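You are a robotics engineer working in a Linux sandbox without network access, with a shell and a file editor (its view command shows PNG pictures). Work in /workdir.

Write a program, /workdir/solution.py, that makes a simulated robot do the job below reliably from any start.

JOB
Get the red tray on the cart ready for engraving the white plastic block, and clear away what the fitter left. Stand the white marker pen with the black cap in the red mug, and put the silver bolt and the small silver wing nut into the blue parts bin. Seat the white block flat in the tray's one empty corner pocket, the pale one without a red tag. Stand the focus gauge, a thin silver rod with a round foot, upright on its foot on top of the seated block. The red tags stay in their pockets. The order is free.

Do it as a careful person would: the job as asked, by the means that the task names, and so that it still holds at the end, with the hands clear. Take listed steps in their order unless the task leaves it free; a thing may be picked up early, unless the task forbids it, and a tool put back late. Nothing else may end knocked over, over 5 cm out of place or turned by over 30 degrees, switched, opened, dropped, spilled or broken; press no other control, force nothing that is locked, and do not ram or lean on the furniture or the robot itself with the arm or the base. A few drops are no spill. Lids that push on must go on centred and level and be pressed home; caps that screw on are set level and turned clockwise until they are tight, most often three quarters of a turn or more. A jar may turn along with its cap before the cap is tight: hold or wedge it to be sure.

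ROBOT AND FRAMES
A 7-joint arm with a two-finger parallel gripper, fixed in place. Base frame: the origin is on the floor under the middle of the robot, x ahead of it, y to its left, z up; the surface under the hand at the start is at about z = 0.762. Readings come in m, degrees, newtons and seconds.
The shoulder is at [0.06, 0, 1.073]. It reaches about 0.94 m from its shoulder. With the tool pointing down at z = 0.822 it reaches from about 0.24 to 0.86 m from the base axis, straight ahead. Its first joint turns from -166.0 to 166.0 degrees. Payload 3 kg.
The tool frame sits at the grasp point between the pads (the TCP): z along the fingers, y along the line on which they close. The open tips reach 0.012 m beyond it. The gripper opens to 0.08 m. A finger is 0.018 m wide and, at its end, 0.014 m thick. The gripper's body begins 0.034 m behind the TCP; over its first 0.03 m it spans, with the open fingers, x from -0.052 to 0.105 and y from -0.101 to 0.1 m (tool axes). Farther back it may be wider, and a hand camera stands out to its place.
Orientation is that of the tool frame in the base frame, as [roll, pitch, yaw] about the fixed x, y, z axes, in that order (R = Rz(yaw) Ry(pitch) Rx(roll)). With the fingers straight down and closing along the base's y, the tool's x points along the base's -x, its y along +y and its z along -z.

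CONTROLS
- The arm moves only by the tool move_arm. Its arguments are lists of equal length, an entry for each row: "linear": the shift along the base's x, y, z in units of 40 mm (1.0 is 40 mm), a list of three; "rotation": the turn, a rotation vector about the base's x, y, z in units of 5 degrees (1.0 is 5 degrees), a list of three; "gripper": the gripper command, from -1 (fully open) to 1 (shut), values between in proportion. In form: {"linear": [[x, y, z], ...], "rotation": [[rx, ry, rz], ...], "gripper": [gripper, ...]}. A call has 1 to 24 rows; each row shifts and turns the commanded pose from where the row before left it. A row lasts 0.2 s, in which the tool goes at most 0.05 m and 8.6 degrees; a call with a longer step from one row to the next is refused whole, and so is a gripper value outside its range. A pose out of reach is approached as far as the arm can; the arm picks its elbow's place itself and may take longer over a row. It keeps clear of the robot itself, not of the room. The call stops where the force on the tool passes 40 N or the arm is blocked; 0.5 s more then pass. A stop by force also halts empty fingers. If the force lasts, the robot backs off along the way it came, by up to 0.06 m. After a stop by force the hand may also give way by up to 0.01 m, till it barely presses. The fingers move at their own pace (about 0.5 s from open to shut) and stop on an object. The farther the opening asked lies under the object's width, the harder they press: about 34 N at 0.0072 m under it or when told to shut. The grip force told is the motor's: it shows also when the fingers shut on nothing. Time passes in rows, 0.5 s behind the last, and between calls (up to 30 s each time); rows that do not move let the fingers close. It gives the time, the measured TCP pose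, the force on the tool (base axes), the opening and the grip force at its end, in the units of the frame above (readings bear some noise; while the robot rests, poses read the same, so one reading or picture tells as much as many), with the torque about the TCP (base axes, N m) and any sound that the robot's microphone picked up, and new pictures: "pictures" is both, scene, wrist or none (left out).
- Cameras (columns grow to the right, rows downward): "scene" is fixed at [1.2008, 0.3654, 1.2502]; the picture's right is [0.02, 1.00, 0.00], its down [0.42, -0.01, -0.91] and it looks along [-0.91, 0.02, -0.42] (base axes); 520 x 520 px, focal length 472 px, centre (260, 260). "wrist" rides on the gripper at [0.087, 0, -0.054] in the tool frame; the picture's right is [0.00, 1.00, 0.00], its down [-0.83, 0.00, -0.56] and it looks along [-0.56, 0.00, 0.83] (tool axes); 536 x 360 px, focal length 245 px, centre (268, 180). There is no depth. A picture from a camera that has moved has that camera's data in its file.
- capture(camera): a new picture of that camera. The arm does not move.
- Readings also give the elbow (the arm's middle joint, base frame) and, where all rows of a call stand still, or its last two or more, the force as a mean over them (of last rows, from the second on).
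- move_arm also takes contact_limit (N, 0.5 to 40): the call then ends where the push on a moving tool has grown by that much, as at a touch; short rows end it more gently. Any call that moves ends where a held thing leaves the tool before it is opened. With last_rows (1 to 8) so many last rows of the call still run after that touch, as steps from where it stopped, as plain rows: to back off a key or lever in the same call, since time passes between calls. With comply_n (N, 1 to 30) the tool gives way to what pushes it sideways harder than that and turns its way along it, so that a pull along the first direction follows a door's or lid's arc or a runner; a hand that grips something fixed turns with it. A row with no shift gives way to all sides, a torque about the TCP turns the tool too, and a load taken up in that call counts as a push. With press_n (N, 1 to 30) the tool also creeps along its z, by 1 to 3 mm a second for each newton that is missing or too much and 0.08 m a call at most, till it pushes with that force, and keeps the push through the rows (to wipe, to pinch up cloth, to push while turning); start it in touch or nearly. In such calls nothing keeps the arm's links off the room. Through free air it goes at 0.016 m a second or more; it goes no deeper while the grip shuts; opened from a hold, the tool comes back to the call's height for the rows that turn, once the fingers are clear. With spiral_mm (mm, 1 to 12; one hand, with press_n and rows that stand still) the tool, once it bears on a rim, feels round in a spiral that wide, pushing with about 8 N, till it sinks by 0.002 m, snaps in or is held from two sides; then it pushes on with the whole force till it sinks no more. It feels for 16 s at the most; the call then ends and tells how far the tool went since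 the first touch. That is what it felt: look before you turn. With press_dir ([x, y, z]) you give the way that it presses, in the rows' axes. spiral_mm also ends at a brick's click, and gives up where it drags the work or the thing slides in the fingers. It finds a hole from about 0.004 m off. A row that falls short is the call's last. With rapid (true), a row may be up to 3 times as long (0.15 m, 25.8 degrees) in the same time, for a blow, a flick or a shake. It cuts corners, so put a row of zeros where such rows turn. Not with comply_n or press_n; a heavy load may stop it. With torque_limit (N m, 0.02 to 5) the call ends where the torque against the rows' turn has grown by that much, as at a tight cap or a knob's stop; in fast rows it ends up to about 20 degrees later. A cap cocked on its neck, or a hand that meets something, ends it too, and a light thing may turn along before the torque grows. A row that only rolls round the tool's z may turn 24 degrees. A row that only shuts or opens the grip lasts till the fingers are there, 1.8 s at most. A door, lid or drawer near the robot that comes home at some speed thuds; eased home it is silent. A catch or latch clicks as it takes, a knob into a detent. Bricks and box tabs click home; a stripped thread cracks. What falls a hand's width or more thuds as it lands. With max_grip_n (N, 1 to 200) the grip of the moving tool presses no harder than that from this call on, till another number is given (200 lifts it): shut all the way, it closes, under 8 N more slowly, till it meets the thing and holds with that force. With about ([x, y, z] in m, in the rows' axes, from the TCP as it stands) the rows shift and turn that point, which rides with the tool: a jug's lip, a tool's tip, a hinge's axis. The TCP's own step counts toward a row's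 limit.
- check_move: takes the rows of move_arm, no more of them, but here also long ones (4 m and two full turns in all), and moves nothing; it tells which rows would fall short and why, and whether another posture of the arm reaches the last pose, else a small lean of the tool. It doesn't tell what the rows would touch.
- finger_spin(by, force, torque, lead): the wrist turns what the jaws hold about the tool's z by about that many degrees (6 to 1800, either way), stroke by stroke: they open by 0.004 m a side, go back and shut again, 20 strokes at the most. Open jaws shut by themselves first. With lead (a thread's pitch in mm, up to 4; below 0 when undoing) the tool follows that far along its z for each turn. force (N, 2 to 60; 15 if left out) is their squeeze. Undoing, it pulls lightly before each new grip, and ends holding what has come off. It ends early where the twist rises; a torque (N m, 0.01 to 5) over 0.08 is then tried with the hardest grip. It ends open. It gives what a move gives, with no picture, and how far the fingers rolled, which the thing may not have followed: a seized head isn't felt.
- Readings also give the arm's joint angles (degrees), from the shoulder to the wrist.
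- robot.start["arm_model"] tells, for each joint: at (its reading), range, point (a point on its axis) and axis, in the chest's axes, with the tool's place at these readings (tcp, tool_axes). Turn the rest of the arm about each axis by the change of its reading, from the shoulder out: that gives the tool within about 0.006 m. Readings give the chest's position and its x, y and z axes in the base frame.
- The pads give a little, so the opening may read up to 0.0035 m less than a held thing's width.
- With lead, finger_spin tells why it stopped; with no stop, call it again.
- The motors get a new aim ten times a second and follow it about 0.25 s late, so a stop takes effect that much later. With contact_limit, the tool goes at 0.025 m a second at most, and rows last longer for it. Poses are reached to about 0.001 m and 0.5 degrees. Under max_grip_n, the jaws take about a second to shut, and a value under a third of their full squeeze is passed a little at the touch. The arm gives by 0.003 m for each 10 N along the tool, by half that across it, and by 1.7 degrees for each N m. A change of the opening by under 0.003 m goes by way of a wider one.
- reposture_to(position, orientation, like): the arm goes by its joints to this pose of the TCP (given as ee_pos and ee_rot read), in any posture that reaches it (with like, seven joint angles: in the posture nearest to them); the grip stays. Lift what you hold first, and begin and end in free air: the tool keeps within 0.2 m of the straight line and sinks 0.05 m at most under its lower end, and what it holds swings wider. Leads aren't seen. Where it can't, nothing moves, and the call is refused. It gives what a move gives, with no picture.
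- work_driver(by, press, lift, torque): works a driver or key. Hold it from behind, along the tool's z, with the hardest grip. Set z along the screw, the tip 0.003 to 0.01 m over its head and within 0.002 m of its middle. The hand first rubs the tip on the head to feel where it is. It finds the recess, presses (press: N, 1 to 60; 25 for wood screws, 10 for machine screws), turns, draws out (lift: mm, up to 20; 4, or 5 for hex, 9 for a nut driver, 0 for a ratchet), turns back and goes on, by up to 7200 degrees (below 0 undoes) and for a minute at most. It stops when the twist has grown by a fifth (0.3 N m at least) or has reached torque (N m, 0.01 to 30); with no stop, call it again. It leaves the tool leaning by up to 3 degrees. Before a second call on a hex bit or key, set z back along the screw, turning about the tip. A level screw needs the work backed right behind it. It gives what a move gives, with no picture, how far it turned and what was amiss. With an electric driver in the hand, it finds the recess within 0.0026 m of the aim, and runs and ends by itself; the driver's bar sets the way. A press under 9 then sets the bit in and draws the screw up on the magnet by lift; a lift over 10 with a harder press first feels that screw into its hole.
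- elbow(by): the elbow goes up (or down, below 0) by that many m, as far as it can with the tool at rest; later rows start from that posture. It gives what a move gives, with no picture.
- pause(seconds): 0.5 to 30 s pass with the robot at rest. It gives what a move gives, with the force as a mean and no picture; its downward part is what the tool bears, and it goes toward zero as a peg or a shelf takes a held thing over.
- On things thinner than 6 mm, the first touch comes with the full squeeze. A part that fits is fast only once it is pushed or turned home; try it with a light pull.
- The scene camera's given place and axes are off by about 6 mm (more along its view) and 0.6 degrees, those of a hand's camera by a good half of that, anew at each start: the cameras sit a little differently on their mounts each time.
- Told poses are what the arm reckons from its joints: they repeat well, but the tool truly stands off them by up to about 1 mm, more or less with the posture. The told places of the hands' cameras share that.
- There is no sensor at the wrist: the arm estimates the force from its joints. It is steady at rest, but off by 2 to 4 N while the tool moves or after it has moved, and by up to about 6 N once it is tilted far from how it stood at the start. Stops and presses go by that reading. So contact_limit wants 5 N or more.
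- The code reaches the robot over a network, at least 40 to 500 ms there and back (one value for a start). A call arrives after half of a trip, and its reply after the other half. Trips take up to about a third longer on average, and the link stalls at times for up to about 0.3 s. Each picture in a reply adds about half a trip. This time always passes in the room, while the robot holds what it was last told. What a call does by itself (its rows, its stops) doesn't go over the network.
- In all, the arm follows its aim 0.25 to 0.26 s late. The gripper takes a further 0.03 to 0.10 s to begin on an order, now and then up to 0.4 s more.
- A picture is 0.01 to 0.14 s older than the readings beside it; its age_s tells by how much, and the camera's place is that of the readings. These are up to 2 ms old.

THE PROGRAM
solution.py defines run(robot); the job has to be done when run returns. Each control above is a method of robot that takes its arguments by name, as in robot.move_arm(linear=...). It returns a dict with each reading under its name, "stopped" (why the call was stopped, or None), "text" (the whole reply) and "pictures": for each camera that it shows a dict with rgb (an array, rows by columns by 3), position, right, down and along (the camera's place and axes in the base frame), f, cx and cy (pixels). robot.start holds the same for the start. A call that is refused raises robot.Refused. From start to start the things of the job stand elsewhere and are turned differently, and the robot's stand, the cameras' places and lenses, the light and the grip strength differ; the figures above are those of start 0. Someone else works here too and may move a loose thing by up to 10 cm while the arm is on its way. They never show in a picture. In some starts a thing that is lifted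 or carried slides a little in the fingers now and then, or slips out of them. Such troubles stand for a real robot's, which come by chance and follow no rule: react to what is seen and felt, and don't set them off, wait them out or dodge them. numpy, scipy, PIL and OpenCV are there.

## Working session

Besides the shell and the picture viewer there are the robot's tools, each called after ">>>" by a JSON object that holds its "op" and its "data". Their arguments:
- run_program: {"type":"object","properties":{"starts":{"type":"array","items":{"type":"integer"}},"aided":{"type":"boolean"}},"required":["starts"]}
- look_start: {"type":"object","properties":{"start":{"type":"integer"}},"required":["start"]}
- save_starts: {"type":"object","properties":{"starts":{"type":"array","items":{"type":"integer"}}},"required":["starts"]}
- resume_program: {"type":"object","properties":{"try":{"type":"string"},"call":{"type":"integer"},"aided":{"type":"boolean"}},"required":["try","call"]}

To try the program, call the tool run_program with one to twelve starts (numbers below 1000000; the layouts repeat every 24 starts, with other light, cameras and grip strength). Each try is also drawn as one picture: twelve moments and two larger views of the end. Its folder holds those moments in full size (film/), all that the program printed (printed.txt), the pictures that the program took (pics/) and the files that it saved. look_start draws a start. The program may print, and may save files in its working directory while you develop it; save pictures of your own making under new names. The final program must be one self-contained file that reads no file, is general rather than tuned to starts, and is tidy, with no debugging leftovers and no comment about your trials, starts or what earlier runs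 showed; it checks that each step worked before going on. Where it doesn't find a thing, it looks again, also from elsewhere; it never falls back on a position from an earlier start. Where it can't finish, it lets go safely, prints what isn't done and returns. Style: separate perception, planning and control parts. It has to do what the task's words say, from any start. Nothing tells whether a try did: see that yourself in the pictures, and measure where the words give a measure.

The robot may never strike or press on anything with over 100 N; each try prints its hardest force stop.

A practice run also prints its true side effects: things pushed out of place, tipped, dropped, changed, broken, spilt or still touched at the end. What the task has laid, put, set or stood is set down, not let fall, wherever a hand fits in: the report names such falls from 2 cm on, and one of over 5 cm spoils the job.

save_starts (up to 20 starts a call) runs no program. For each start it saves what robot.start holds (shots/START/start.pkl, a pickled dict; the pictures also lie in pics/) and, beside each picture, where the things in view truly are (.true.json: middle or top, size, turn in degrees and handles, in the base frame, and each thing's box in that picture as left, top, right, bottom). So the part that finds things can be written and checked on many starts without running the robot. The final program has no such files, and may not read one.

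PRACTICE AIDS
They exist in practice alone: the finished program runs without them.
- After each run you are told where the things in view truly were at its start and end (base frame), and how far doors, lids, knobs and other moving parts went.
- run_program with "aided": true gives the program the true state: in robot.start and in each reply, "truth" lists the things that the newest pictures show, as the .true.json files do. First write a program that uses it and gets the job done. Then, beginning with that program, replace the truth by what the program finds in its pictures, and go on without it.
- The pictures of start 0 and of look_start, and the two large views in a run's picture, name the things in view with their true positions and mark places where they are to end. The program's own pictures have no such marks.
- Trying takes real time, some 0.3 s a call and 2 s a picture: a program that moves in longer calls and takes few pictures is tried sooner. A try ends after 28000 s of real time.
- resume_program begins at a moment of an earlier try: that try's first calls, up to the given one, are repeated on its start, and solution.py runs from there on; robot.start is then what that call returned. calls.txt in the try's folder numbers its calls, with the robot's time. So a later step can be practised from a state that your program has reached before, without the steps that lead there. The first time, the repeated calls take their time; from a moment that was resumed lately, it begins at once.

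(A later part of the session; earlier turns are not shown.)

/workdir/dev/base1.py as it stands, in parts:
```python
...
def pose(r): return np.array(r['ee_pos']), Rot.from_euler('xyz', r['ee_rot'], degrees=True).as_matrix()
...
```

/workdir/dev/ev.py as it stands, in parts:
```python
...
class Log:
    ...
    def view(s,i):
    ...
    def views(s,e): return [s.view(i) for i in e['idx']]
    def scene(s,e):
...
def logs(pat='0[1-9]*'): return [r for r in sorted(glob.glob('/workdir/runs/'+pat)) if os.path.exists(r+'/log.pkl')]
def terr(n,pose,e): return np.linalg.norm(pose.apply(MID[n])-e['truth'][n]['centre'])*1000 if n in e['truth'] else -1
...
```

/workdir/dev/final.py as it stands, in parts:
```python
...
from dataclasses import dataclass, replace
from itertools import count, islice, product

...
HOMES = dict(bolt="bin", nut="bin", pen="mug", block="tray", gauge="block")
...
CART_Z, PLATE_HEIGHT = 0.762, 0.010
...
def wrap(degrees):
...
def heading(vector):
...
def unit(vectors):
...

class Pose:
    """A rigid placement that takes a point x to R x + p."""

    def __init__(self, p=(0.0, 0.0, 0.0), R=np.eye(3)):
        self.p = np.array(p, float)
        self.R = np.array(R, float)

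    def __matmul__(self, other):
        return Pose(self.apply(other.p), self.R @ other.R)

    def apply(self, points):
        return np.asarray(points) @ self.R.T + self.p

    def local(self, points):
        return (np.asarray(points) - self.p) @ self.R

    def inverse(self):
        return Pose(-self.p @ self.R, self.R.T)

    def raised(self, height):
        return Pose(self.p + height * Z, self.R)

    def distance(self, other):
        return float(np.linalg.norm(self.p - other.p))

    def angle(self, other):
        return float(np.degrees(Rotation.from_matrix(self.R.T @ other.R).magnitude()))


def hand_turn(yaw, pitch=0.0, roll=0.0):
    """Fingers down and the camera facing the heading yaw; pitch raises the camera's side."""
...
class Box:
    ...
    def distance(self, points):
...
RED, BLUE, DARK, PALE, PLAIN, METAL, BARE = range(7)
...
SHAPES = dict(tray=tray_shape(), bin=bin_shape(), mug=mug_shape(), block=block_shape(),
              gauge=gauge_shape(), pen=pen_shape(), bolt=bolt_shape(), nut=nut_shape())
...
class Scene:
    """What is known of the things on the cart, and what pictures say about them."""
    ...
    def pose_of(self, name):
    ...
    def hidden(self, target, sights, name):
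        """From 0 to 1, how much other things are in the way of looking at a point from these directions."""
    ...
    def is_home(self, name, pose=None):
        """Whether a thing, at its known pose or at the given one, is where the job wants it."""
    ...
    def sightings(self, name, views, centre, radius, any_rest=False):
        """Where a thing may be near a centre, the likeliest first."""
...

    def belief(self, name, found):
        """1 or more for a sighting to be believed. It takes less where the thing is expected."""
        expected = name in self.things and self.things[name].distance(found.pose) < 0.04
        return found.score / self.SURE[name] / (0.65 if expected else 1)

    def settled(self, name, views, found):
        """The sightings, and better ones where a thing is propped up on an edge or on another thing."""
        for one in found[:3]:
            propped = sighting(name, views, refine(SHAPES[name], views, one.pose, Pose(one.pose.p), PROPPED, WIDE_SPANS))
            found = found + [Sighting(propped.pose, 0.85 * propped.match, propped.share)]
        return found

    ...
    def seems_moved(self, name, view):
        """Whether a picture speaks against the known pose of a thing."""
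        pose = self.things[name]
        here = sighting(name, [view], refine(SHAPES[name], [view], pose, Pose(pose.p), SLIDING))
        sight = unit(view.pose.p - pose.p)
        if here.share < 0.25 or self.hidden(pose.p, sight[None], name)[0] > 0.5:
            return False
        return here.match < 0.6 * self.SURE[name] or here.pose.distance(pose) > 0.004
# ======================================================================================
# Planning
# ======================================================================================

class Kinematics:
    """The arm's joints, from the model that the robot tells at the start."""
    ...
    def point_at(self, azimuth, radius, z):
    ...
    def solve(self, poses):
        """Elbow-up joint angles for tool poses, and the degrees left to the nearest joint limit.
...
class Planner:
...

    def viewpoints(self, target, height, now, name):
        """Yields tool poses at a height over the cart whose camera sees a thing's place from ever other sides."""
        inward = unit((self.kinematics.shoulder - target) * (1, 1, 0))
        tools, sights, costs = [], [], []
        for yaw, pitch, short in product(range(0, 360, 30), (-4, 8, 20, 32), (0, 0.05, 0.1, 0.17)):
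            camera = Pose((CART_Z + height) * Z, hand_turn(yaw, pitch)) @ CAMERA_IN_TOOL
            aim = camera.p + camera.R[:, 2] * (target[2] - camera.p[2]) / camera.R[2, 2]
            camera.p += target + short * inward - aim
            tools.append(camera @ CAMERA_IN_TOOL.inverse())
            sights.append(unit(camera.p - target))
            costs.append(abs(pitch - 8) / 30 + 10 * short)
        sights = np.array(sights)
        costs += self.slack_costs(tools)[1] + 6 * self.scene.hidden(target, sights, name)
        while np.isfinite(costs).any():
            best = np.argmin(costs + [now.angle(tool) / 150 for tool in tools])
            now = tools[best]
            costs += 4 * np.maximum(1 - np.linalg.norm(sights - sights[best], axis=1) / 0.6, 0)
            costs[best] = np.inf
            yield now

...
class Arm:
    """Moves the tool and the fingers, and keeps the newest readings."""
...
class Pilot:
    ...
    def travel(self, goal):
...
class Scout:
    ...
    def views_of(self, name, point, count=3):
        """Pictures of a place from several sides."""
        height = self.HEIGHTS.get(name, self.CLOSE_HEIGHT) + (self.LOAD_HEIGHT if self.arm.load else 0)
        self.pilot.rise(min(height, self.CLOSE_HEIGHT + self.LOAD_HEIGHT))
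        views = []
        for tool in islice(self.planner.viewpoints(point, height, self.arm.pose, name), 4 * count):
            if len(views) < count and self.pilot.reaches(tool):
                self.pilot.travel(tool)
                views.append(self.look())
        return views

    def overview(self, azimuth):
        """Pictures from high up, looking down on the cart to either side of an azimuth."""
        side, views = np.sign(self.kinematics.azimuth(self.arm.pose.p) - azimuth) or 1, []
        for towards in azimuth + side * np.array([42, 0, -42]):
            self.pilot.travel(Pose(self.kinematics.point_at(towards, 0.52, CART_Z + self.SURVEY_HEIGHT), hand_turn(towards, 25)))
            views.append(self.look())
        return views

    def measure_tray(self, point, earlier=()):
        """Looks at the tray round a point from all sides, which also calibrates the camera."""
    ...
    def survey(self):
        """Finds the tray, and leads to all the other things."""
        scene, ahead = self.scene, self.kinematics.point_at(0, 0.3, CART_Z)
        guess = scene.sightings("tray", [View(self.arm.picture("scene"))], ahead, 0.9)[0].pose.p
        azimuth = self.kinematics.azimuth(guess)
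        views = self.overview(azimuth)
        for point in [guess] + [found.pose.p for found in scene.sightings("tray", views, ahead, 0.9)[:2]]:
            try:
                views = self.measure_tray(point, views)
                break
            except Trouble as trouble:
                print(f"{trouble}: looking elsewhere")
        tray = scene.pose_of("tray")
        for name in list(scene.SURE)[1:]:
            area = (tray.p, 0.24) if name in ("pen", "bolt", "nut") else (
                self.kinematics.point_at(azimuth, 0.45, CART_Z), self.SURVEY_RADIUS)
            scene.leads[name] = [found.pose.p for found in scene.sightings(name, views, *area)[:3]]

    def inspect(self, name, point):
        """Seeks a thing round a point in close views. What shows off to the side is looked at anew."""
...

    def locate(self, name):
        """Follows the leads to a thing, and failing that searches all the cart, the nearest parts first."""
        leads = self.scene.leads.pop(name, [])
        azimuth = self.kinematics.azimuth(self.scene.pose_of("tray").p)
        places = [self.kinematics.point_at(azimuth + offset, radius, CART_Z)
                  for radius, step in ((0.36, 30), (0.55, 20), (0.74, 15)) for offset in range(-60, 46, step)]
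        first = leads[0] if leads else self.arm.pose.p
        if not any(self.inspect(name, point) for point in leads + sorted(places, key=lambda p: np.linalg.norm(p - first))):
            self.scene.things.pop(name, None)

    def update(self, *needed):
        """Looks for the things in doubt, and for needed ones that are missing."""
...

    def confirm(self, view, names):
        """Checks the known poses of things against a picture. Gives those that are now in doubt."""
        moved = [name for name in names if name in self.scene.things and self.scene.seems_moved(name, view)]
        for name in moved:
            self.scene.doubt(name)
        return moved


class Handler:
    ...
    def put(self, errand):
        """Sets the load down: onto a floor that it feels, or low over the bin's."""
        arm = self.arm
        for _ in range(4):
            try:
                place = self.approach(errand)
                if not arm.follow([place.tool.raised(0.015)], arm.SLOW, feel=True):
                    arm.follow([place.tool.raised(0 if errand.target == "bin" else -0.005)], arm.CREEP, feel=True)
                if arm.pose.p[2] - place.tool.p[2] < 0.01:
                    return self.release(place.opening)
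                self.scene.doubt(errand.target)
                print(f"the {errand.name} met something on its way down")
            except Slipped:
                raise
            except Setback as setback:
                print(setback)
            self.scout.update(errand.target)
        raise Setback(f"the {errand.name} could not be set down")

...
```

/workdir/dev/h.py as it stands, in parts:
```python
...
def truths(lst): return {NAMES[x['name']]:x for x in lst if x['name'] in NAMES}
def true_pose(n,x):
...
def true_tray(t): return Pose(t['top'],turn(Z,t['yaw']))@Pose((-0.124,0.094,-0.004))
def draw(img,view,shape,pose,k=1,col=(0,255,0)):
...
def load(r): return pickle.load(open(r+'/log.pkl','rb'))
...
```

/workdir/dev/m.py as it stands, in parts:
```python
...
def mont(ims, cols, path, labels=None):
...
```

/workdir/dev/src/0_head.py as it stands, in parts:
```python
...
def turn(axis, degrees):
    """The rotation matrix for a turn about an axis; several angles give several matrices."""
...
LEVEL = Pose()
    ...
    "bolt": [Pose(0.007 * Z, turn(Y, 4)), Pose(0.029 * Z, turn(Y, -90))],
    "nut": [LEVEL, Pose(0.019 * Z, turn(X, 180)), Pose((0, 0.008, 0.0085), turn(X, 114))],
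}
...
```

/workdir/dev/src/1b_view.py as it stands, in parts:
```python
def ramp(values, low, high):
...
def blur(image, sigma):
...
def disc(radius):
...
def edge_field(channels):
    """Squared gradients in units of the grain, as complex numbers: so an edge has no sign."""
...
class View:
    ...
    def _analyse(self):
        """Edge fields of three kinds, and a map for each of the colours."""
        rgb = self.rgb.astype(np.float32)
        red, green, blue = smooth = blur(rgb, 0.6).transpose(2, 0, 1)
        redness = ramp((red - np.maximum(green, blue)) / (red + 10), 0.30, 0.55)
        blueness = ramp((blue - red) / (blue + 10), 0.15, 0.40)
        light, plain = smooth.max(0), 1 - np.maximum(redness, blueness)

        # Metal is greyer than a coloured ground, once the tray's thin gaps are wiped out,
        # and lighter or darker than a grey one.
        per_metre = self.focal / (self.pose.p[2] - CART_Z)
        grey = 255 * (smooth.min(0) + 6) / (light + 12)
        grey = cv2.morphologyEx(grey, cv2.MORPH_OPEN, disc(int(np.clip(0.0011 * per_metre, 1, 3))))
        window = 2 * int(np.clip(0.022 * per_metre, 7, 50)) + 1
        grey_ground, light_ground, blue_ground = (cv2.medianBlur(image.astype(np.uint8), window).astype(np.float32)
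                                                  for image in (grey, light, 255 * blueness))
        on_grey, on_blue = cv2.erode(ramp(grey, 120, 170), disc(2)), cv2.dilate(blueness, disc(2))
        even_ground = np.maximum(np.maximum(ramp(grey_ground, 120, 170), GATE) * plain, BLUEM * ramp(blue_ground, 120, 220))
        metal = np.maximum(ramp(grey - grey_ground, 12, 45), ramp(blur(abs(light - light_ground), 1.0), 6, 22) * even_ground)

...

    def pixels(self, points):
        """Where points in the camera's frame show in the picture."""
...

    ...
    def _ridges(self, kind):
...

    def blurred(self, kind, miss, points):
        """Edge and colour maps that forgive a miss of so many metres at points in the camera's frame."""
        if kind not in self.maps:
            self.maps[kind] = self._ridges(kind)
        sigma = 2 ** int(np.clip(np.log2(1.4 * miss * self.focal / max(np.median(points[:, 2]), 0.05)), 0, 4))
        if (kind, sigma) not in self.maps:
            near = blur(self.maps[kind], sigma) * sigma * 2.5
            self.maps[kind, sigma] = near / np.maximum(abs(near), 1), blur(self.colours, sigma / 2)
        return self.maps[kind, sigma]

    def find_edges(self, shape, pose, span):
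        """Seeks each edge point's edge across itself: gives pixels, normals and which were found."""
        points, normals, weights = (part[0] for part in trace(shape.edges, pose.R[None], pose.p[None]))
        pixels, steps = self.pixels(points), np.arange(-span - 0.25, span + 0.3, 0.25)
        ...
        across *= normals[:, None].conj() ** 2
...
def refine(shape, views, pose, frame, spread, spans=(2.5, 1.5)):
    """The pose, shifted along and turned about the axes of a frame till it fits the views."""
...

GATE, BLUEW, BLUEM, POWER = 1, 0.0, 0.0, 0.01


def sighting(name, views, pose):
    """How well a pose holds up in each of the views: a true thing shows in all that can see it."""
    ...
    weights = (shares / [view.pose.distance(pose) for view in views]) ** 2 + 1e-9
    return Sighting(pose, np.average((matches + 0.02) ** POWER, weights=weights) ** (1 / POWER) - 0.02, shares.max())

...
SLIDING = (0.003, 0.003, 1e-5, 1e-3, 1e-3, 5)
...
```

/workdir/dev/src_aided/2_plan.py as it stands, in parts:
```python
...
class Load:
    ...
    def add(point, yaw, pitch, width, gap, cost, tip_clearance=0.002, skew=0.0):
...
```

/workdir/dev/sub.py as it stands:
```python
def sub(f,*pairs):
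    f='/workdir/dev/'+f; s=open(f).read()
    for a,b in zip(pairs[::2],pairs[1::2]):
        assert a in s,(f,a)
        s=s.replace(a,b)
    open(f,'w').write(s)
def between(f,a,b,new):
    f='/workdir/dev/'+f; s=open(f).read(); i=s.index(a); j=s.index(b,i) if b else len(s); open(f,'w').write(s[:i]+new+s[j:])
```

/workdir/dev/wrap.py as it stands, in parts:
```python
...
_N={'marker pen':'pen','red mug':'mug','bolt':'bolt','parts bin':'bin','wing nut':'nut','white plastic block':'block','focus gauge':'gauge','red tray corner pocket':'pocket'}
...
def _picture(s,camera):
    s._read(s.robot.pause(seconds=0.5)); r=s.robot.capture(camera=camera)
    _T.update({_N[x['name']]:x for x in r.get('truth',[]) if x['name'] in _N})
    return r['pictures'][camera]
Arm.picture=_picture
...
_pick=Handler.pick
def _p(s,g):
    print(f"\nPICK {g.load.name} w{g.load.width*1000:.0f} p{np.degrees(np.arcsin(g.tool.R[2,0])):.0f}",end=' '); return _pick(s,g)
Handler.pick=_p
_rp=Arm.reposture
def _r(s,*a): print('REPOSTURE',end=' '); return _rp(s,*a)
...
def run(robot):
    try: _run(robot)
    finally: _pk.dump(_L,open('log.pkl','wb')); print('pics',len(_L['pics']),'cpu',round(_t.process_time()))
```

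```bash
cd /workdir/dev; export OMP_NUM_THREADS=1 OPENBLAS_NUM_THREADS=1; cat > t_conf.py <<'EOF'
from ev import *
from multiprocessing import Pool
def job(r):
    L=Log(r); out=[]; cache={}
    for i,e in enumerate(L.events):
        if e['kind']!='confirm': continue
        n=e['name']; S=L.scene(e)
        if e['idx'][0] not in cache: cache={e['idx'][0]:L.view(e['idx'][0])}
        v=cache[e['idx'][0]]; pose=S.things[n]
        here=sighting(n,[v],refine(SHAPES[n],[v],pose,Pose(pose.p),SLIDING)); hid=S.hidden(pose.p,unit(v.pose.p-pose.p)[None],n)[0]
        out.append((n,here.share,here.match,here.pose.distance(pose)*1000,hid,np.hypot(*(v.tool.p-pose.p)[:2]),v.pose.distance(pose),e['result'],f'{L.name[1:3]}s{L.name.split("start")[1]}:{i}',terr(n,pose,e)))
    return out
if __name__=='__main__':
    with Pool(2) as p: R=sum(p.map(job,logs(sys.argv[1]),1),[])
    for n in Scene.SURE:
        X=sorted([r for r in R if r[0]==n and r[1]>=.25 and r[4]<=.5],key=lambda r:r[2]); print(n,len(X),'of',sum(r[0]==n for r in R),'thr %.2f'%(.6*Scene.SURE[n]))
        for r in X[:5]+[r for r in X[5:] if r[3]>2.5]: print('   share %.2f match %.2f d %.1f hid %.1f away %.2f cam %.2f %s %s e%.0f'%r[1:])
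EOF
python t_conf.py '01[01]*'
```

```text
tray 6 of 7 thr 0.27
   share 0.53 match 0.78 d 0.4 hid 0.0 away 0.16 cam 0.26 False 11s11:73 e-1
   share 0.46 match 0.80 d 0.8 hid 0.0 away 0.16 cam 0.25 False 11s17:50 e-1
   share 0.30 match 0.90 d 0.4 hid 0.0 away 0.15 cam 0.25 False 11s21:49 e-1
   share 0.29 match 0.92 d 0.4 hid 0.0 away 0.16 cam 0.25 False 11s21:54 e-1
   share 0.31 match 0.94 d 0.5 hid 0.0 away 0.16 cam 0.25 False 10s0:73 e-1
bin 22 of 70 thr 0.18
   share 0.26 match 0.37 d 1.5 hid 0.0 away 0.24 cam 0.30 False 11s21:40 e2
   share 0.73 match 0.49 d 1.0 hid 0.0 away 0.06 cam 0.31 False 11s11:23 e2
   share 0.53 match 0.50 d 1.9 hid 0.0 away 0.22 cam 0.36 False 10s0:60 e2
   share 0.48 match 0.55 d 1.1 hid 0.4 away 0.22 cam 0.34 False 11s20:60 e1
   share 0.48 match 0.57 d 4.4 hid 0.0 away 0.34 cam 0.49 True 11s17:54 e1
   share 0.54 match 0.66 d 4.4 hid 0.0 away 0.32 cam 0.47 True 10s0:77 e2
mug 14 of 71 thr 0.12
   share 1.00 match 0.22 d 7.2 hid 0.0 away 0.52 cam 0.61 True 10s9:74 e1
   share 0.41 match 0.22 d 1.2 hid 0.0 away 0.05 cam 0.28 False 11s20:44 e1
   share 0.31 match 0.31 d 0.8 hid 0.5 away 0.16 cam 0.24 False 11s17:48 e1
   share 0.64 match 0.32 d 0.6 hid 0.0 away 0.05 cam 0.28 False 11s17:38 e1
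   share 0.50 match 0.36 d 0.7 hid 0.0 away 0.22 cam 0.31 False 11s17:33 e1
   share 1.00 match 0.43 d 3.0 hid 0.3 away 0.28 cam 0.43 False 10s9:57 e1
block 24 of 24 thr 0.35
   share 1.00 match 0.71 d 0.2 hid 0.0 away 0.00 cam 0.22 False 11s21:42 e1
   share 1.00 match 0.73 d 0.5 hid 0.0 away 0.00 cam 0.25 False 10s9:38 e1
   share 0.94 match 0.81 d 0.4 hid 0.0 away 0.00 cam 0.20 False 11s11:84 e1
   share 1.00 match 0.83 d 0.2 hid 0.0 away 0.00 cam 0.24 False 10s9:45 e1
   share 0.65 match 0.83 d 0.7 hid 0.0 away 0.01 cam 0.13 False 10s9:73 e1
pen 12 of 12 thr 0.27
   share 1.00 match 0.65 d 0.5 hid 0.0 away 0.05 cam 0.24 False 11s11:59 e2
   share 1.00 match 0.65 d 0.4 hid 0.0 away 0.05 cam 0.25 False 10s9:28 e0
   share 1.00 match 0.67 d 0.5 hid 0.0 away 0.05 cam 0.24 False 11s20:27 e2
   share 1.00 match 0.69 d 0.3 hid 0.0 away 0.05 cam 0.15 False 10s0:52 e3
   share 1.00 match 0.69 d 0.2 hid 0.0 away 0.05 cam 0.24 False 10s0:50 e3
gauge 29 of 69 thr 0.20
   share 1.00 match 0.19 d 1.5 hid 0.0 away 0.06 cam 0.25 True 11s20:61 e403
   share 0.32 match 0.20 d 4.2 hid 0.0 away 0.26 cam 0.34 True 11s21:46 e0
   share 1.00 match 0.30 d 1.9 hid 0.0 away 0.06 cam 0.25 False 10s9:67 e9
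   share 1.00 match 0.32 d 1.4 hid 0.0 away 0.06 cam 0.16 False 10s9:70 e9
   share 1.00 match 0.33 d 0.7 hid 0.0 away 0.08 cam 0.21 False 10s0:94 e1
   share 1.00 match 0.42 d 3.5 hid 0.0 away 0.25 cam 0.39 False 11s21:38 e0
   share 1.00 match 0.46 d 4.4 hid 0.0 away 0.52 cam 0.65 True 11s20:34 e1
   share 0.65 match 0.47 d 2.9 hid 0.0 away 0.26 cam 0.38 False 10s9:46 e1
   share 0.43 match 0.48 d 2.7 hid 0.0 away 0.38 cam 0.49 False 10s9:23 e1
   share 0.42 match 0.51 d 3.2 hid 0.0 away 0.36 cam 0.47 False 10s9:13 e1
   share 0.76 match 0.57 d 6.0 hid 0.0 away 0.35 cam 0.49 True 11s21:17 e1
   share 1.00 match 0.58 d 2.6 hid 0.0 away 0.30 cam 0.44 False 10s9:33 e1
   share 0.48 match 0.62 d 3.0 hid 0.0 away 0.26 cam 0.37 False 10s9:29 e1
bolt 14 of 14 thr 0.20
   share 1.00 match 0.14 d 0.8 hid 0.0 away 0.01 cam 0.15 True 10s0:95 e429
   share 1.00 match 0.22 d 2.8 hid 0.0 away 0.01 cam 0.23 False 10s0:93 e429
   share 1.00 match 0.28 d 0.4 hid 0.0 away 0.01 cam 0.15 False 11s21:12 e1
   share 1.00 match 0.33 d 0.7 hid 0.0 away 0.01 cam 0.15 False 10s9:12 e1
   share 1.00 match 0.34 d 0.3 hid 0.0 away 0.01 cam 0.23 False 11s21:10 e1
nut 13 of 13 thr 0.18
   share 1.00 match 0.29 d 0.7 hid 0.0 away 0.00 cam 0.15 False 11s20:21 e2
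   share 1.00 match 0.32 d 0.9 hid 0.0 away 0.00 cam 0.20 False 11s11:26 e1
   share 1.00 match 0.35 d 0.7 hid 0.0 away 0.00 cam 0.15 False 11s21:25 e1
   share 1.00 match 0.36 d 1.1 hid 0.0 away 0.00 cam 0.13 False 11s11:30 e1
   share 1.00 match 0.41 d 1.1 hid 0.0 away 0.00 cam 0.23 False 11s20:20 e2
```

```bash
cd /workdir/dev; export OMP_NUM_THREADS=1 OPENBLAS_NUM_THREADS=1; python ev.py 011_start11; python ev.py 011_start11 34,35 full
```

```text
0:tray-tray 1:insp-bin 2:insp-mug 3:insp-block 4:insp-pen 5:insp-gauge 6:insp-gauge 7:insp-gauge 8:insp-gauge 9:insp-gauge 10:insp-gauge 11:insp-gauge 12:insp-gauge 13:insp-gauge 14:insp-bolt 15:insp-nut 24:insp-bolt 25:insp-bolt 34:insp-nut 35:insp-nut 36:insp-nut 37:insp-nut 38:insp-nut 39:insp-nut 40:insp-nut 41:insp-nut 42:insp-nut 43:insp-nut 44:insp-nut 45:insp-nut 46:insp-nut 47:insp-nut 48:insp-nut 49:insp-nut 50:insp-nut 51:insp-nut 52:insp-nut 53:insp-nut 54:insp-nut 55:insp-nut 61:hand-pen 65:insp-pen 71:hand-block 76:insp-block 81:hand-gauge 85:insp-gauge 86:insp-nut 87:insp-nut 88:insp-nut 89:insp-nut 90:insp-nut 91:insp-nut 92:insp-nut 93:insp-nut 94:insp-nut 95:insp-nut 96:insp-nut 97:insp-nut 98:insp-nut 99:insp-nut 100:insp-nut 101:insp-nut 102:insp-nut 103:insp-nut 104:insp-nut 105:insp-nut 106:insp-nut 107:insp-nut 108:insp-nut 109:insp-nut 110:insp-nut 111:insp-nut 112:insp-nut 113:insp-nut 114:insp-nut 115:insp-nut 116:insp-nut 117:insp-nut 118:insp-nut 119:insp-nut 120:insp-nut 121:insp-nut 122:insp-nut 123:insp-nut 124:insp-nut
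```

View /workdir/dev/a.png

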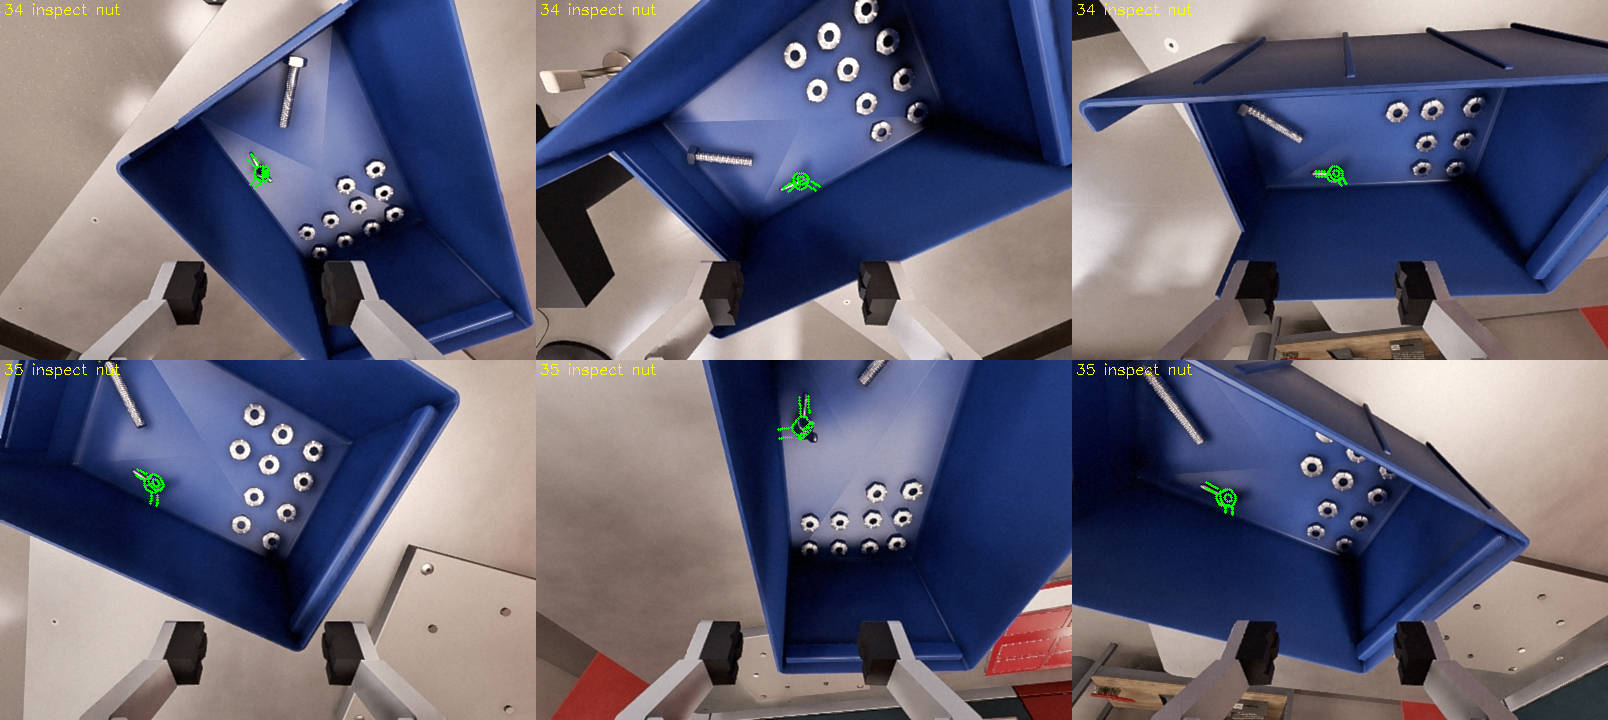

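```bash
cd /workdir/dev; export OMP_NUM_THREADS=1 OPENBLAS_NUM_THREADS=1; cat > t.py <<'EOF'
from ev import *
L=Log('011_start11'); ims=[];lab=[]
for k in (34,35):
  e=L.events[k]; print(e['truth']['nut'], e['result'][1])
  for v in L.views(e):
    c=v.pixels(v.pose.local(np.array(e['truth']['nut']['centre']))); x,y=int(c.real),int(c.imag)
    pad=lambda a: np.pad(a,((40,40),(40,40))+((0,0),)*(a.ndim-2))[y+5:y+75,x+5:x+75]
    ims.append(cv2.resize(pad(v.rgb),(260,260),interpolation=cv2.INTER_CUBIC)); lab.append(str(k))
  for v in L.views(e):
    c=v.pixels(v.pose.local(np.array(e['truth']['nut']['centre']))); x,y=int(c.real),int(c.imag)
    m=np.dstack([v.colours[...,METAL],abs(v.edges['metal'])/(abs(v.edges['metal'])+2),abs(v.edges['any'])/(abs(v.edges['any'])+5)])
    ims.append(cv2.resize(pad((255*m).astype(np.uint8)),(260,260),interpolation=cv2.INTER_NEAREST)); lab.append(str(k))
mont(ims,6,'a.png',lab)
EOF
python t.py
```

```text
{'name': 'wing nut', 'centre': [0.479, 0.099, 0.777], 'size': [0.038, 0.012, 0.019], 'yaw': 47.0, 'tilt': 50, 'foot_top_z': [0.756, 0.798]} 0.1681771246438004
{'name': 'wing nut', 'centre': [0.479, 0.099, 0.777], 'size': [0.038, 0.012, 0.019], 'yaw': 47.0, 'tilt': 50, 'foot_top_z': [0.756, 0.798]} 0.16323082408221068
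```

View /workdir/dev/a.png

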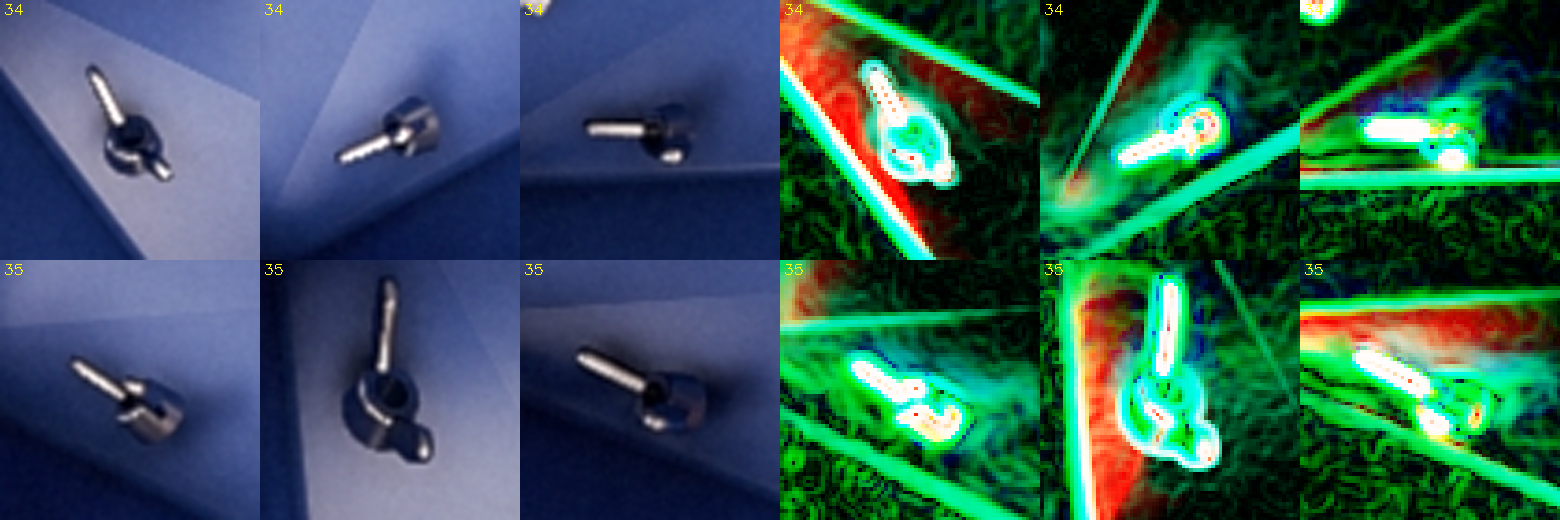

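```bash
cd /workdir/dev; export OMP_NUM_THREADS=1 OPENBLAS_NUM_THREADS=1; cat ../runs/011_start20/printed.txt; cat > t.py <<'EOF'
from ev import *
L=Log('011_start20'); ims=[];lab=[]
e=L.events[35]
for v in L.views(e): ims.append(draw(v.rgb.copy(),v,SHAPES['gauge'],Pose(*e['things']['gauge']))); lab.append('35')
e=L.events[42]
for v in L.views(e): ims.append(draw(v.rgb.copy(),v,SHAPES['gauge'],Pose(*e['result'][0]))); lab.append('42')
L=Log('011_start11'); e=L.events[0]; P=true_pose('gauge',L.events[13]['truth']['gauge']); print(P.p)
for v in L.views(e):
    s=sighting('gauge',[v],P); print(round(s.match,2),round(s.share,2))
    if s.share>0 and len(ims)<9: ims.append(draw(v.rgb.copy(),v,SHAPES['gauge'],P)); lab.append('s11')
mont(ims,3,'a.png',lab)
EOF
python t.py
```

```text
pocket [ 0.6 -2.1  0.1] <bin 0.67 e1><mug 0.32 e1><block 0.80 e1><pen 0.64 e2><gauge 0.58 e1><bolt 0.37 e2><nut 0.45 e2>
PICK bolt w9 p10 <bolt 0.34 e3>
PICK nut w37 p0 <nut 0.39 e3 t110>
PICK pen w18 p33 (hand pen d0.0 a0.0 e2>2)[doubt gauge e1]the gauge may have been moved
<gauge 0.19 e122 t98><gauge 0.15 e130 t98><gauge 0.24 e151 t98><gauge 0.29 e279 t98><gauge 0.19 e297 t98><gauge 0.27 e342 t98><gauge 0.35 e423 t103><gauge 0.39 e403 t98>(hand pen d0.0 a0.0 e1>1)<pen 0.54 e4 t90>
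PICK block w44 p0 (hand block d0.0 a0.0 e1>1)<block 0.83 e2>
PICK gauge w12 p47 [doubt gauge e403]the gauge may have been moved
<gauge 0.18 e407 t98><gauge 0.19 e410 t87><gauge 0.06 e479 t98><gauge 0.22 e335 t99><gauge 0.20 e336 t95><gauge 0.13 e372 t98><gauge 0.15 e287 t98><gauge 0.18 e298 t98><gauge 0.29 e135 t101><gauge 0.17 e127 t98><gauge 0.56 e1>
PICK gauge w7 p0 (hand gauge d2.5 a0.0 e1>3)<gauge 0.37 e1>All done.
pics 121 cpu 380
[0.336 0.199 0.762]
0.0 0.0
0.0 0.0
0.0 0.0
0.0 0.0
0.0 0.0
0.44 1.0
0.12 1.0
```

View /workdir/dev/a.png

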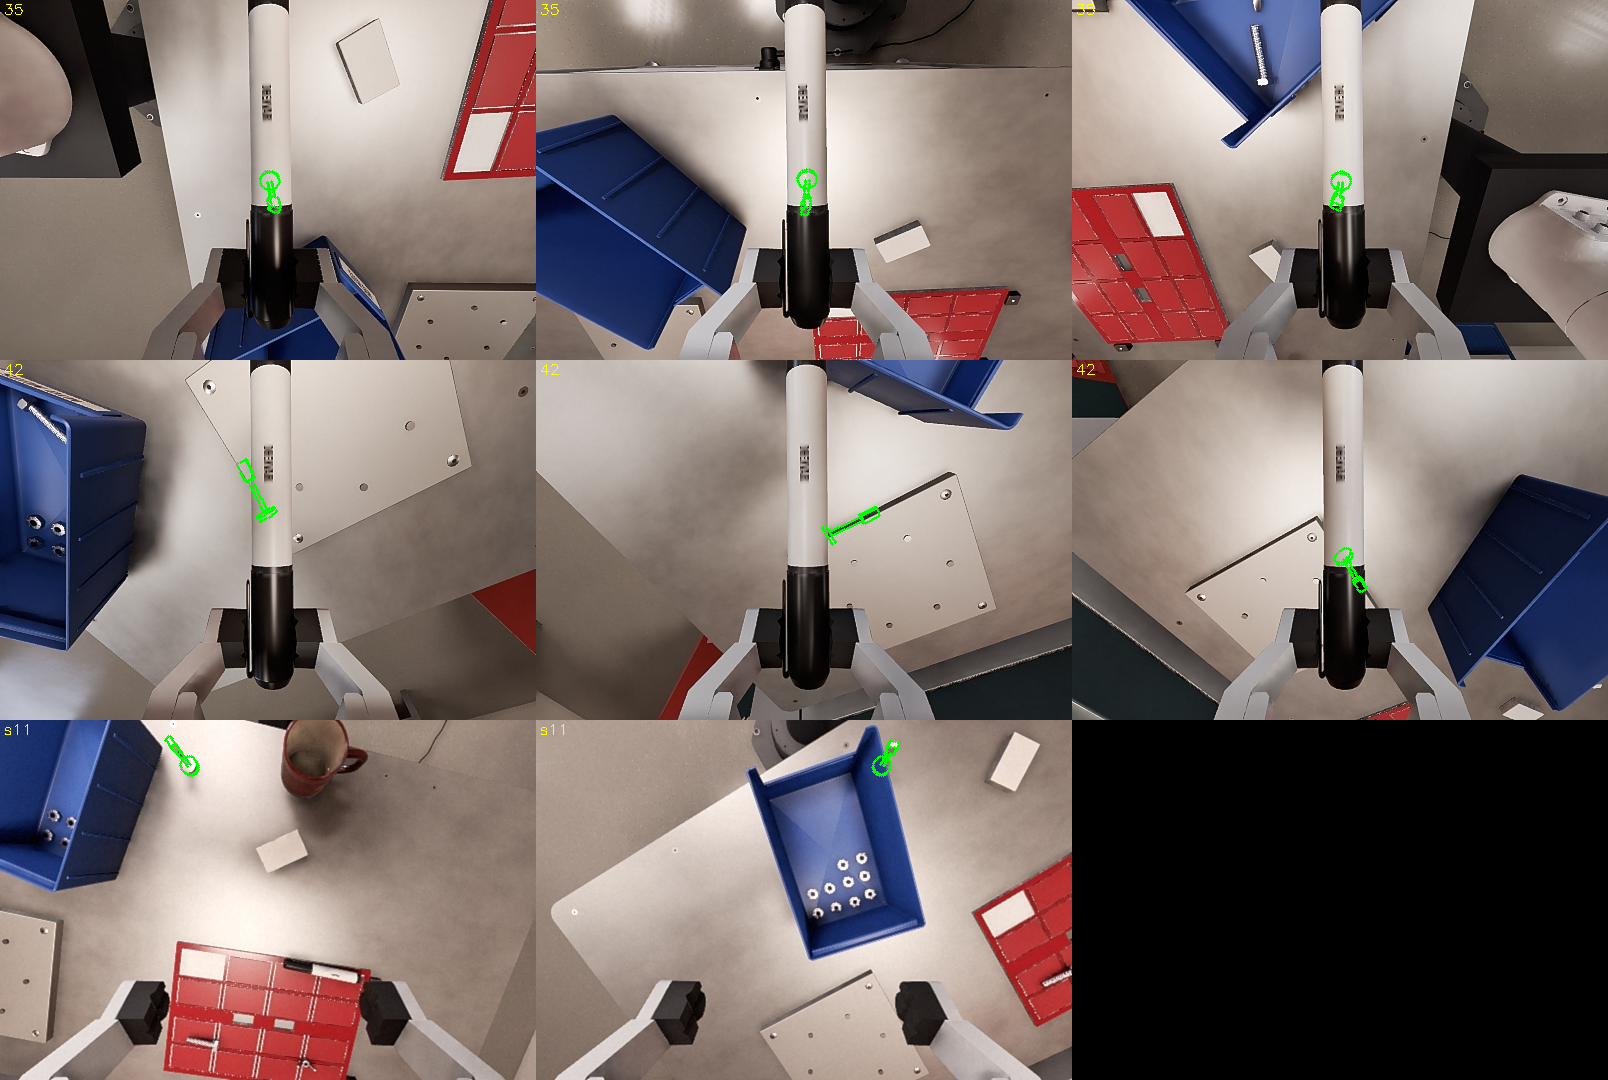

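```bash
cd /workdir/dev; export OMP_NUM_THREADS=1 OPENBLAS_NUM_THREADS=1; ls ../shots | wc -l; ls ../shots/0 ../shots/0/pics; cat > t.py <<'EOF'
from h import *
import json
rows={}
for d in sorted(glob.glob('/workdir/shots/*')):
    T={}
    for f in glob.glob(d+'/pics/*.true.json'):
        j=json.load(open(f)); j=j if isinstance(j,list) else j.get('things',j)
        T.update(truths(j))
    if 'pocket' not in T: continue
    tray=true_tray(T['pocket']); az=heading(tray.p-(.06,0,0))
    rows.setdefault('tray',[]).append((np.hypot(*(tray.p[:2]-(.06,0))),az))
    for n in('bin','mug','block','gauge'):
        if n in T:
            p=np.array(T[n]['centre'])-(.06,0,0); rows.setdefault(n,[]).append((np.hypot(*p[:2]),wrap(heading(p)-az)))
for n,r in rows.items():
    r=np.array(r); print(n,len(r),r.min(0).round(2),r.max(0).round(2),' '.join(f'{a:.2f}/{b:.0f}' for a,b in r))
EOF
python t.py
```

```text
24
../shots/0:
pics
start.pkl

../shots/0/pics:
000_scene.json
000_scene.png
000_scene.true.json
000_wrist.json
000_wrist.png
000_wrist.true.json
tray 24 [  0.67 -47.23] [ 0.78 56.91] 0.75/53 0.76/57 0.73/5 0.76/57 0.67/1 0.69/-39 0.68/9 0.75/53 0.73/9 0.75/57 0.74/49 0.68/5 0.76/57 0.68/5 0.68/9 0.72/1 0.78/8 0.75/53 0.68/5 0.75/53 0.72/1 0.75/53 0.75/53 0.74/-47
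bin 24 [  0.37 -58.37] [  0.65 -32.01] 0.40/-38 0.53/-36 0.57/-39 0.46/-36 0.47/-44 0.46/-53 0.48/-58 0.62/-54 0.56/-42 0.57/-43 0.64/-55 0.51/-39 0.62/-44 0.50/-48 0.37/-44 0.61/-47 0.58/-44 0.51/-42 0.60/-58 0.51/-48 0.51/-51 0.48/-32 0.47/-49 0.65/-40
mug 24 [ 0.34 -0.45] [ 0.67 49.96] 0.56/42 0.67/31 0.46/38 0.34/13 0.40/50 0.49/35 0.47/34 0.67/36 0.38/35 0.53/-0 0.45/16 0.35/26 0.64/27 0.55/31 0.46/38 0.51/45 0.61/42 0.37/10 0.48/27 0.41/13 0.42/39 0.49/37 0.44/34 0.43/36
block 24 [  0.31 -27.28] [0.62 8.22] 0.42/-8 0.38/8 0.45/-0 0.45/3 0.62/-26 0.47/-25 0.31/-11 0.55/-21 0.52/-23 0.54/-18 0.34/-5 0.32/-8 0.55/-0 0.43/-2 0.38/-8 0.37/-11 0.40/-3 0.53/-20 0.47/-2 0.49/-24 0.47/-27 0.46/-4 0.45/-18 0.54/-26
gauge 24 [  0.26 -32.23] [ 0.53 11.3 ] 0.34/11 0.53/-8 0.38/-2 0.34/-21 0.35/7 0.46/-15 0.43/-6 0.40/-29 0.50/2 0.35/-11 0.43/-21 0.40/-22 0.47/-2 0.34/-26 0.41/11 0.52/-0 0.48/-23 0.36/-16 0.30/-32 0.50/0 0.26/5 0.38/-3 0.37/10 0.36/-3
```

```bash
cd /workdir/dev; export OMP_NUM_THREADS=1 OPENBLAS_NUM_THREADS=1; cp -r src src_011; cat > t.py <<'EOF'
from sub import *
sub('src/0_head.py',
'''    "nut": [LEVEL, Pose(0.019 * Z, turn(X, 180)), Pose((0, 0.008, 0.0085), turn(X, 114))],''',
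'''    "nut": [LEVEL, Pose((0, 0.008, 0.0085), turn(X, 114)), Pose((-0.007, 0, 0.0055), turn(Y, 50)),
            Pose(0.019 * Z, turn(X, 180))],''')
between('src/1b_view.py','        grey_ground, light_ground, blue_ground','    def pixels','''        grey_ground, light_ground = (cv2.medianBlur(image.astype(np.uint8), window) for image in (grey, light))
        metal = np.maximum(ramp(grey - grey_ground, 12, 45), ramp(blur(abs(light - light_ground), 1.0), 6, 22) * plain)
        on_grey = cv2.erode(ramp(grey, 120, 170), disc(2))

        edges = dict(any=edge_field(rgb), red=edge_field(rgb[..., 0] - rgb[..., 1:].mean(2)))
        edges["metal"] = edges["any"] * (on_grey + 0.02) + edge_field(grey) * (1 - on_grey)
        dark, pale = ramp(light, 120, 60) * plain, ramp(light, 60, 110) * plain
        return edges, np.dstack([redness, blueness, dark, pale, plain, metal, 1 - metal]).astype(np.float32)

''')
between('src/1b_view.py','    def blurred','    def find_edges','''    def blurred(self, kind, miss, points):
        """Edge and colour maps that forgive a miss of so many metres at points in the camera's frame."""
        sigma = 2 ** int(np.clip(np.log2(1.4 * miss * self.focal / max(np.median(points[:, 2]), 0.05)), 0, 4))
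        if kind not in self.maps:
            self.maps[kind] = self._ridges(kind)
        if (kind, sigma) not in self.maps:
            near = blur(self.maps[kind], sigma) * sigma * 2.5
            self.maps[kind, sigma] = near / np.maximum(abs(near), 1)
        if sigma not in self.maps:
            self.maps[sigma] = blur(self.colours, sigma / 2).astype(np.float16)
        return self.maps[kind, sigma], self.maps[sigma]

''')
sub('src/1b_view.py','GATE, BLUEW, BLUEM, POWER = 1, 0.0, 0.0, 0.01\n\n\n','',
'np.average((matches + 0.02) ** POWER, weights=weights) ** (1 / POWER) - 0.02','np.exp(np.average(np.log(matches + 0.02), weights=weights)) - 0.02')
EOF
python t.py; time python replay.py '01[01]*' gauge,bolt,nut; python t_survey.py '011_start11' | tail -3
```

```text
gauge free 15 med 0.49 low 0.00@11s11:9 0.00@11s20:35 0.00@11s20:36 | beaten 0.24<0.29@11s21:50
gauge home 8 med 0.36 low 0.24@10s9:65 0.26@10s9:64 0.32@11s21:64 | beaten 0.24<0.29@10s9:65 0.26<0.33@10s9:64
   false 0.39@11s20:42 0.35@11s20:41 0.29@11s20:38 0.29@10s9:64 0.29@11s20:70 t 2.3
bolt free 6 med 0.41 low 0.35@11s17:6 0.37@11s20:6 0.38@11s21:6 | beaten 
bolt bin 8 med 0.34 low 0.30@10s0:16 0.33@11s11:24 0.33@10s9:16 | beaten 
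   false 0.39@10s0:101 0.33@10s0:97 0.32@11s21:16 0.32@10s0:18 0.32@10s9:16 t 1.5
nut free 6 med 0.40 low 0.38@11s11:15 0.38@10s0:7 0.39@11s21:7 | beaten 
nut bin 8 med 0.32 low 0.21@11s11:36 0.26@11s11:34 0.29@11s21:29 | beaten 
   false 0.28@10s9:26 0.24@11s11:37 0.24@11s20:25 0.22@11s11:39 0.22@11s11:36 t 2.1
    bolt 1.3s 526 [(np.float64(0.4), 2), (np.float64(0.27), 2), (np.float64(0.27), 225)]
    nut 0.7s 526 [(np.float64(0.3), 1), (np.float64(0.22), 1), (np.float64(0.21), 1)]
    
real	3m27.628s
user	6m13.615s
sys	0m0.928s
```

```bash
cd /workdir/dev; export OMP_NUM_THREADS=1 OPENBLAS_NUM_THREADS=1; cat > t.py <<'EOF'
from sub import *
between('src/1c_scene.py','    def belief','    def settled','''    def belief(self, name, found):
        """1 or more for a sighting to be believed. It takes less where the thing is expected, least in the bin."""
        if name not in self.things or self.things[name].distance(found.pose) > 0.04:
            return found.score / self.SURE[name]
        in_bin = HOMES.get(name) == "bin" and self.is_home(name) and self.is_home(name, found.pose)
        return found.score / self.SURE[name] / (0.5 if in_bin else 0.65)

''')
between('src/1c_scene.py','        if here.share < 0.25',None,'''        if here.share < 0.25 or self.hidden(pose.p, sight[None], name)[0] > 0.5:
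            return False
        tolerance = max(0.004, 0.02 * view.pose.distance(pose))
        return here.match < min(here.share, 0.6) * self.SURE[name] or here.pose.distance(pose) > tolerance


''')
sub('src/2_plan.py','''    def viewpoints(self, target, height, now, name):
        """Yields tool poses at a height over the cart whose camera sees a thing's place from ever other sides."""''',
'''    def viewpoints(self, name, target, height, aside, now):
        """Yields tool poses at a height over the cart whose camera sees a thing's place from ever other sides.

        The camera aims so far aside of the place, to see past a load.
        """''',
'''            camera.p += target + short * inward - aim''','''            camera.p += target + short * inward + aside * camera.R[:, 0] - aim''')
sub('src/4_job.py',
'''        height = self.HEIGHTS.get(name, self.CLOSE_HEIGHT) + (self.LOAD_HEIGHT if self.arm.load else 0)
''','''        height, aside = self.HEIGHTS.get(name, self.CLOSE_HEIGHT), 0.0
        if self.arm.load:
            height, aside = height + self.LOAD_HEIGHT, 0.08
''','self.planner.viewpoints(point, height, self.arm.pose, name)','self.planner.viewpoints(name, point, height, aside, self.arm.pose)',
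'''        for towards in azimuth + side * np.array([42, 0, -42]):
            self.pilot.travel(Pose(self.kinematics.point_at(towards, 0.52, CART_Z + self.SURVEY_HEIGHT), hand_turn(towards, 25)))
''','''        for towards, radius in zip(azimuth + side * np.linspace(44, -44, 5), cycle((0.52, 0.40))):
            place = self.kinematics.point_at(towards, radius, CART_Z + self.SURVEY_HEIGHT)
            self.pilot.travel(Pose(place, hand_turn(towards, 25)))
''',
'''            scene.leads[name] = [found.pose.p for found in scene.sightings(name, views, *area)[:3]]''',
'''            scene.leads[name] = distinct([found.pose.p for found in scene.sightings(name, views, *area)], 0.05)''',
'''-0.005)], arm.CREEP''','''-0.008)], arm.CREEP''')
between('src/4_job.py','    def locate','    def confirm','''    def search_cart(self, name, first):
        """Seeks a thing all over the cart, beginning near a point."""
        azimuth = self.kinematics.azimuth(self.scene.pose_of("tray").p)
        places = [self.kinematics.point_at(azimuth + offset, radius, CART_Z)
                  for radius, step in ((0.36, 30), (0.55, 20), (0.74, 15)) for offset in range(-60, 46, step)]
        if not any(self.inspect(name, point) for point in sorted(places, key=lambda p: np.linalg.norm(p - first))):
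            self.scene.things.pop(name, None)

    def update(self, *needed):
        """Looks for the things in doubt, and for needed ones that are missing.

        With a load in the hand, a long search for a thing that is not needed is put off.
        """
        scene = self.scene
        if scene.leads.pop("tray", None):
            self.measure_tray(scene.things["tray"].p)
        for name in scene.SURE:
            if name in scene.leads or (name in needed and name not in scene.things):
                leads = scene.leads.pop(name, [])
                if any(self.inspect(name, point) for point in leads):
                    continue
                if self.arm.load and name not in needed:
                    scene.leads[name] = leads
                else:
                    self.search_cart(name, leads[0] if leads else self.arm.pose.p)

''')
sub('src/0_head.py','import count, islice','import count, cycle, islice','''class Pose:
''','''def distinct(points, apart):
    """The points without those that lie near an earlier one."""
    return [p for i, p in enumerate(points) if all(np.linalg.norm(p - other) > apart for other in points[:i])]


class Pose:
''')
EOF
python t.py; cat > build.sh <<'EOF'
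cd /workdir/dev
cat src/*.py > final.py
if [ "$1" = final ]; then cp final.py ../solution.py; else cat pre.py final.py wrap.py $1 > ../solution.py; fi
cd ..; python -c "import solution; print('ok', len(open('solution.py').readlines()))"; python -m pyflakes dev/final.py 2>/dev/null
EOF
cat > pre.py <<'EOF'
import os as _os
_os.environ['OMP_NUM_THREADS']=_os.environ['OPENBLAS_NUM_THREADS']='1'
import cv2 as _cv; _cv.setNumThreads(1)
EOF
python - <<'EOF'
from sub import *
sub('wrap.py',"'cpu',round(_t.process_time()))","'cpu',round(_t.process_time()),'MB',__import__('resource').getrusage(0).ru_maxrss//1024)",
"    _T.update({_N[x['name']]:x for x in r.get('truth',[]) if x['name'] in _N})\n",
"""    new={_N[x['name']]:x for x in r.get('truth',[]) if x['name'] in _N}
    for n,x in new.items():
        if n in _T and n not in _H and n!='pocket':
            d=np.linalg.norm(np.subtract(x['centre'],_T[n]['centre']))
            if d>.004: print(f'!!MOVED {n} {d*1000:.0f}mm!!',end='')
    _T.update(new)
""","_V=[]","_H=set()","def _p(s,g):\n","def _p(s,g):\n    _H.add(g.load.name) if 0 else 0\n")
sub('wrap.py',"    _H.add(g.load.name) if 0 else 0\n","",
"_rp=Arm.reposture","""_so=Arm.set_opening
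def _o(s,o):
    if o==0: _H.add(_G[0])
    return _so(s,o)
Arm.set_opening=_o
_rp=Arm.reposture""","def _p(s,g):\n","_G=[0]\ndef _p(s,g):\n    _G[0]=g.load.name\n")
EOF
cat > t.py <<'EOF'
from h import *
K=Kinematics(pickle.load(open('/workdir/shots/0/start.pkl','rb')))
print(K.solve([Pose(K.point_at(a,r,CART_Z+.33),hand_turn(a,25)) for a in(-90,0,100) for r in(.52,.4)])[1])
EOF
python t.py; sh build.sh
```

```text
[74.00839864 74.00999734 83.71885337 88.14850621 63.99160136 63.99000266]
ok 1684
```

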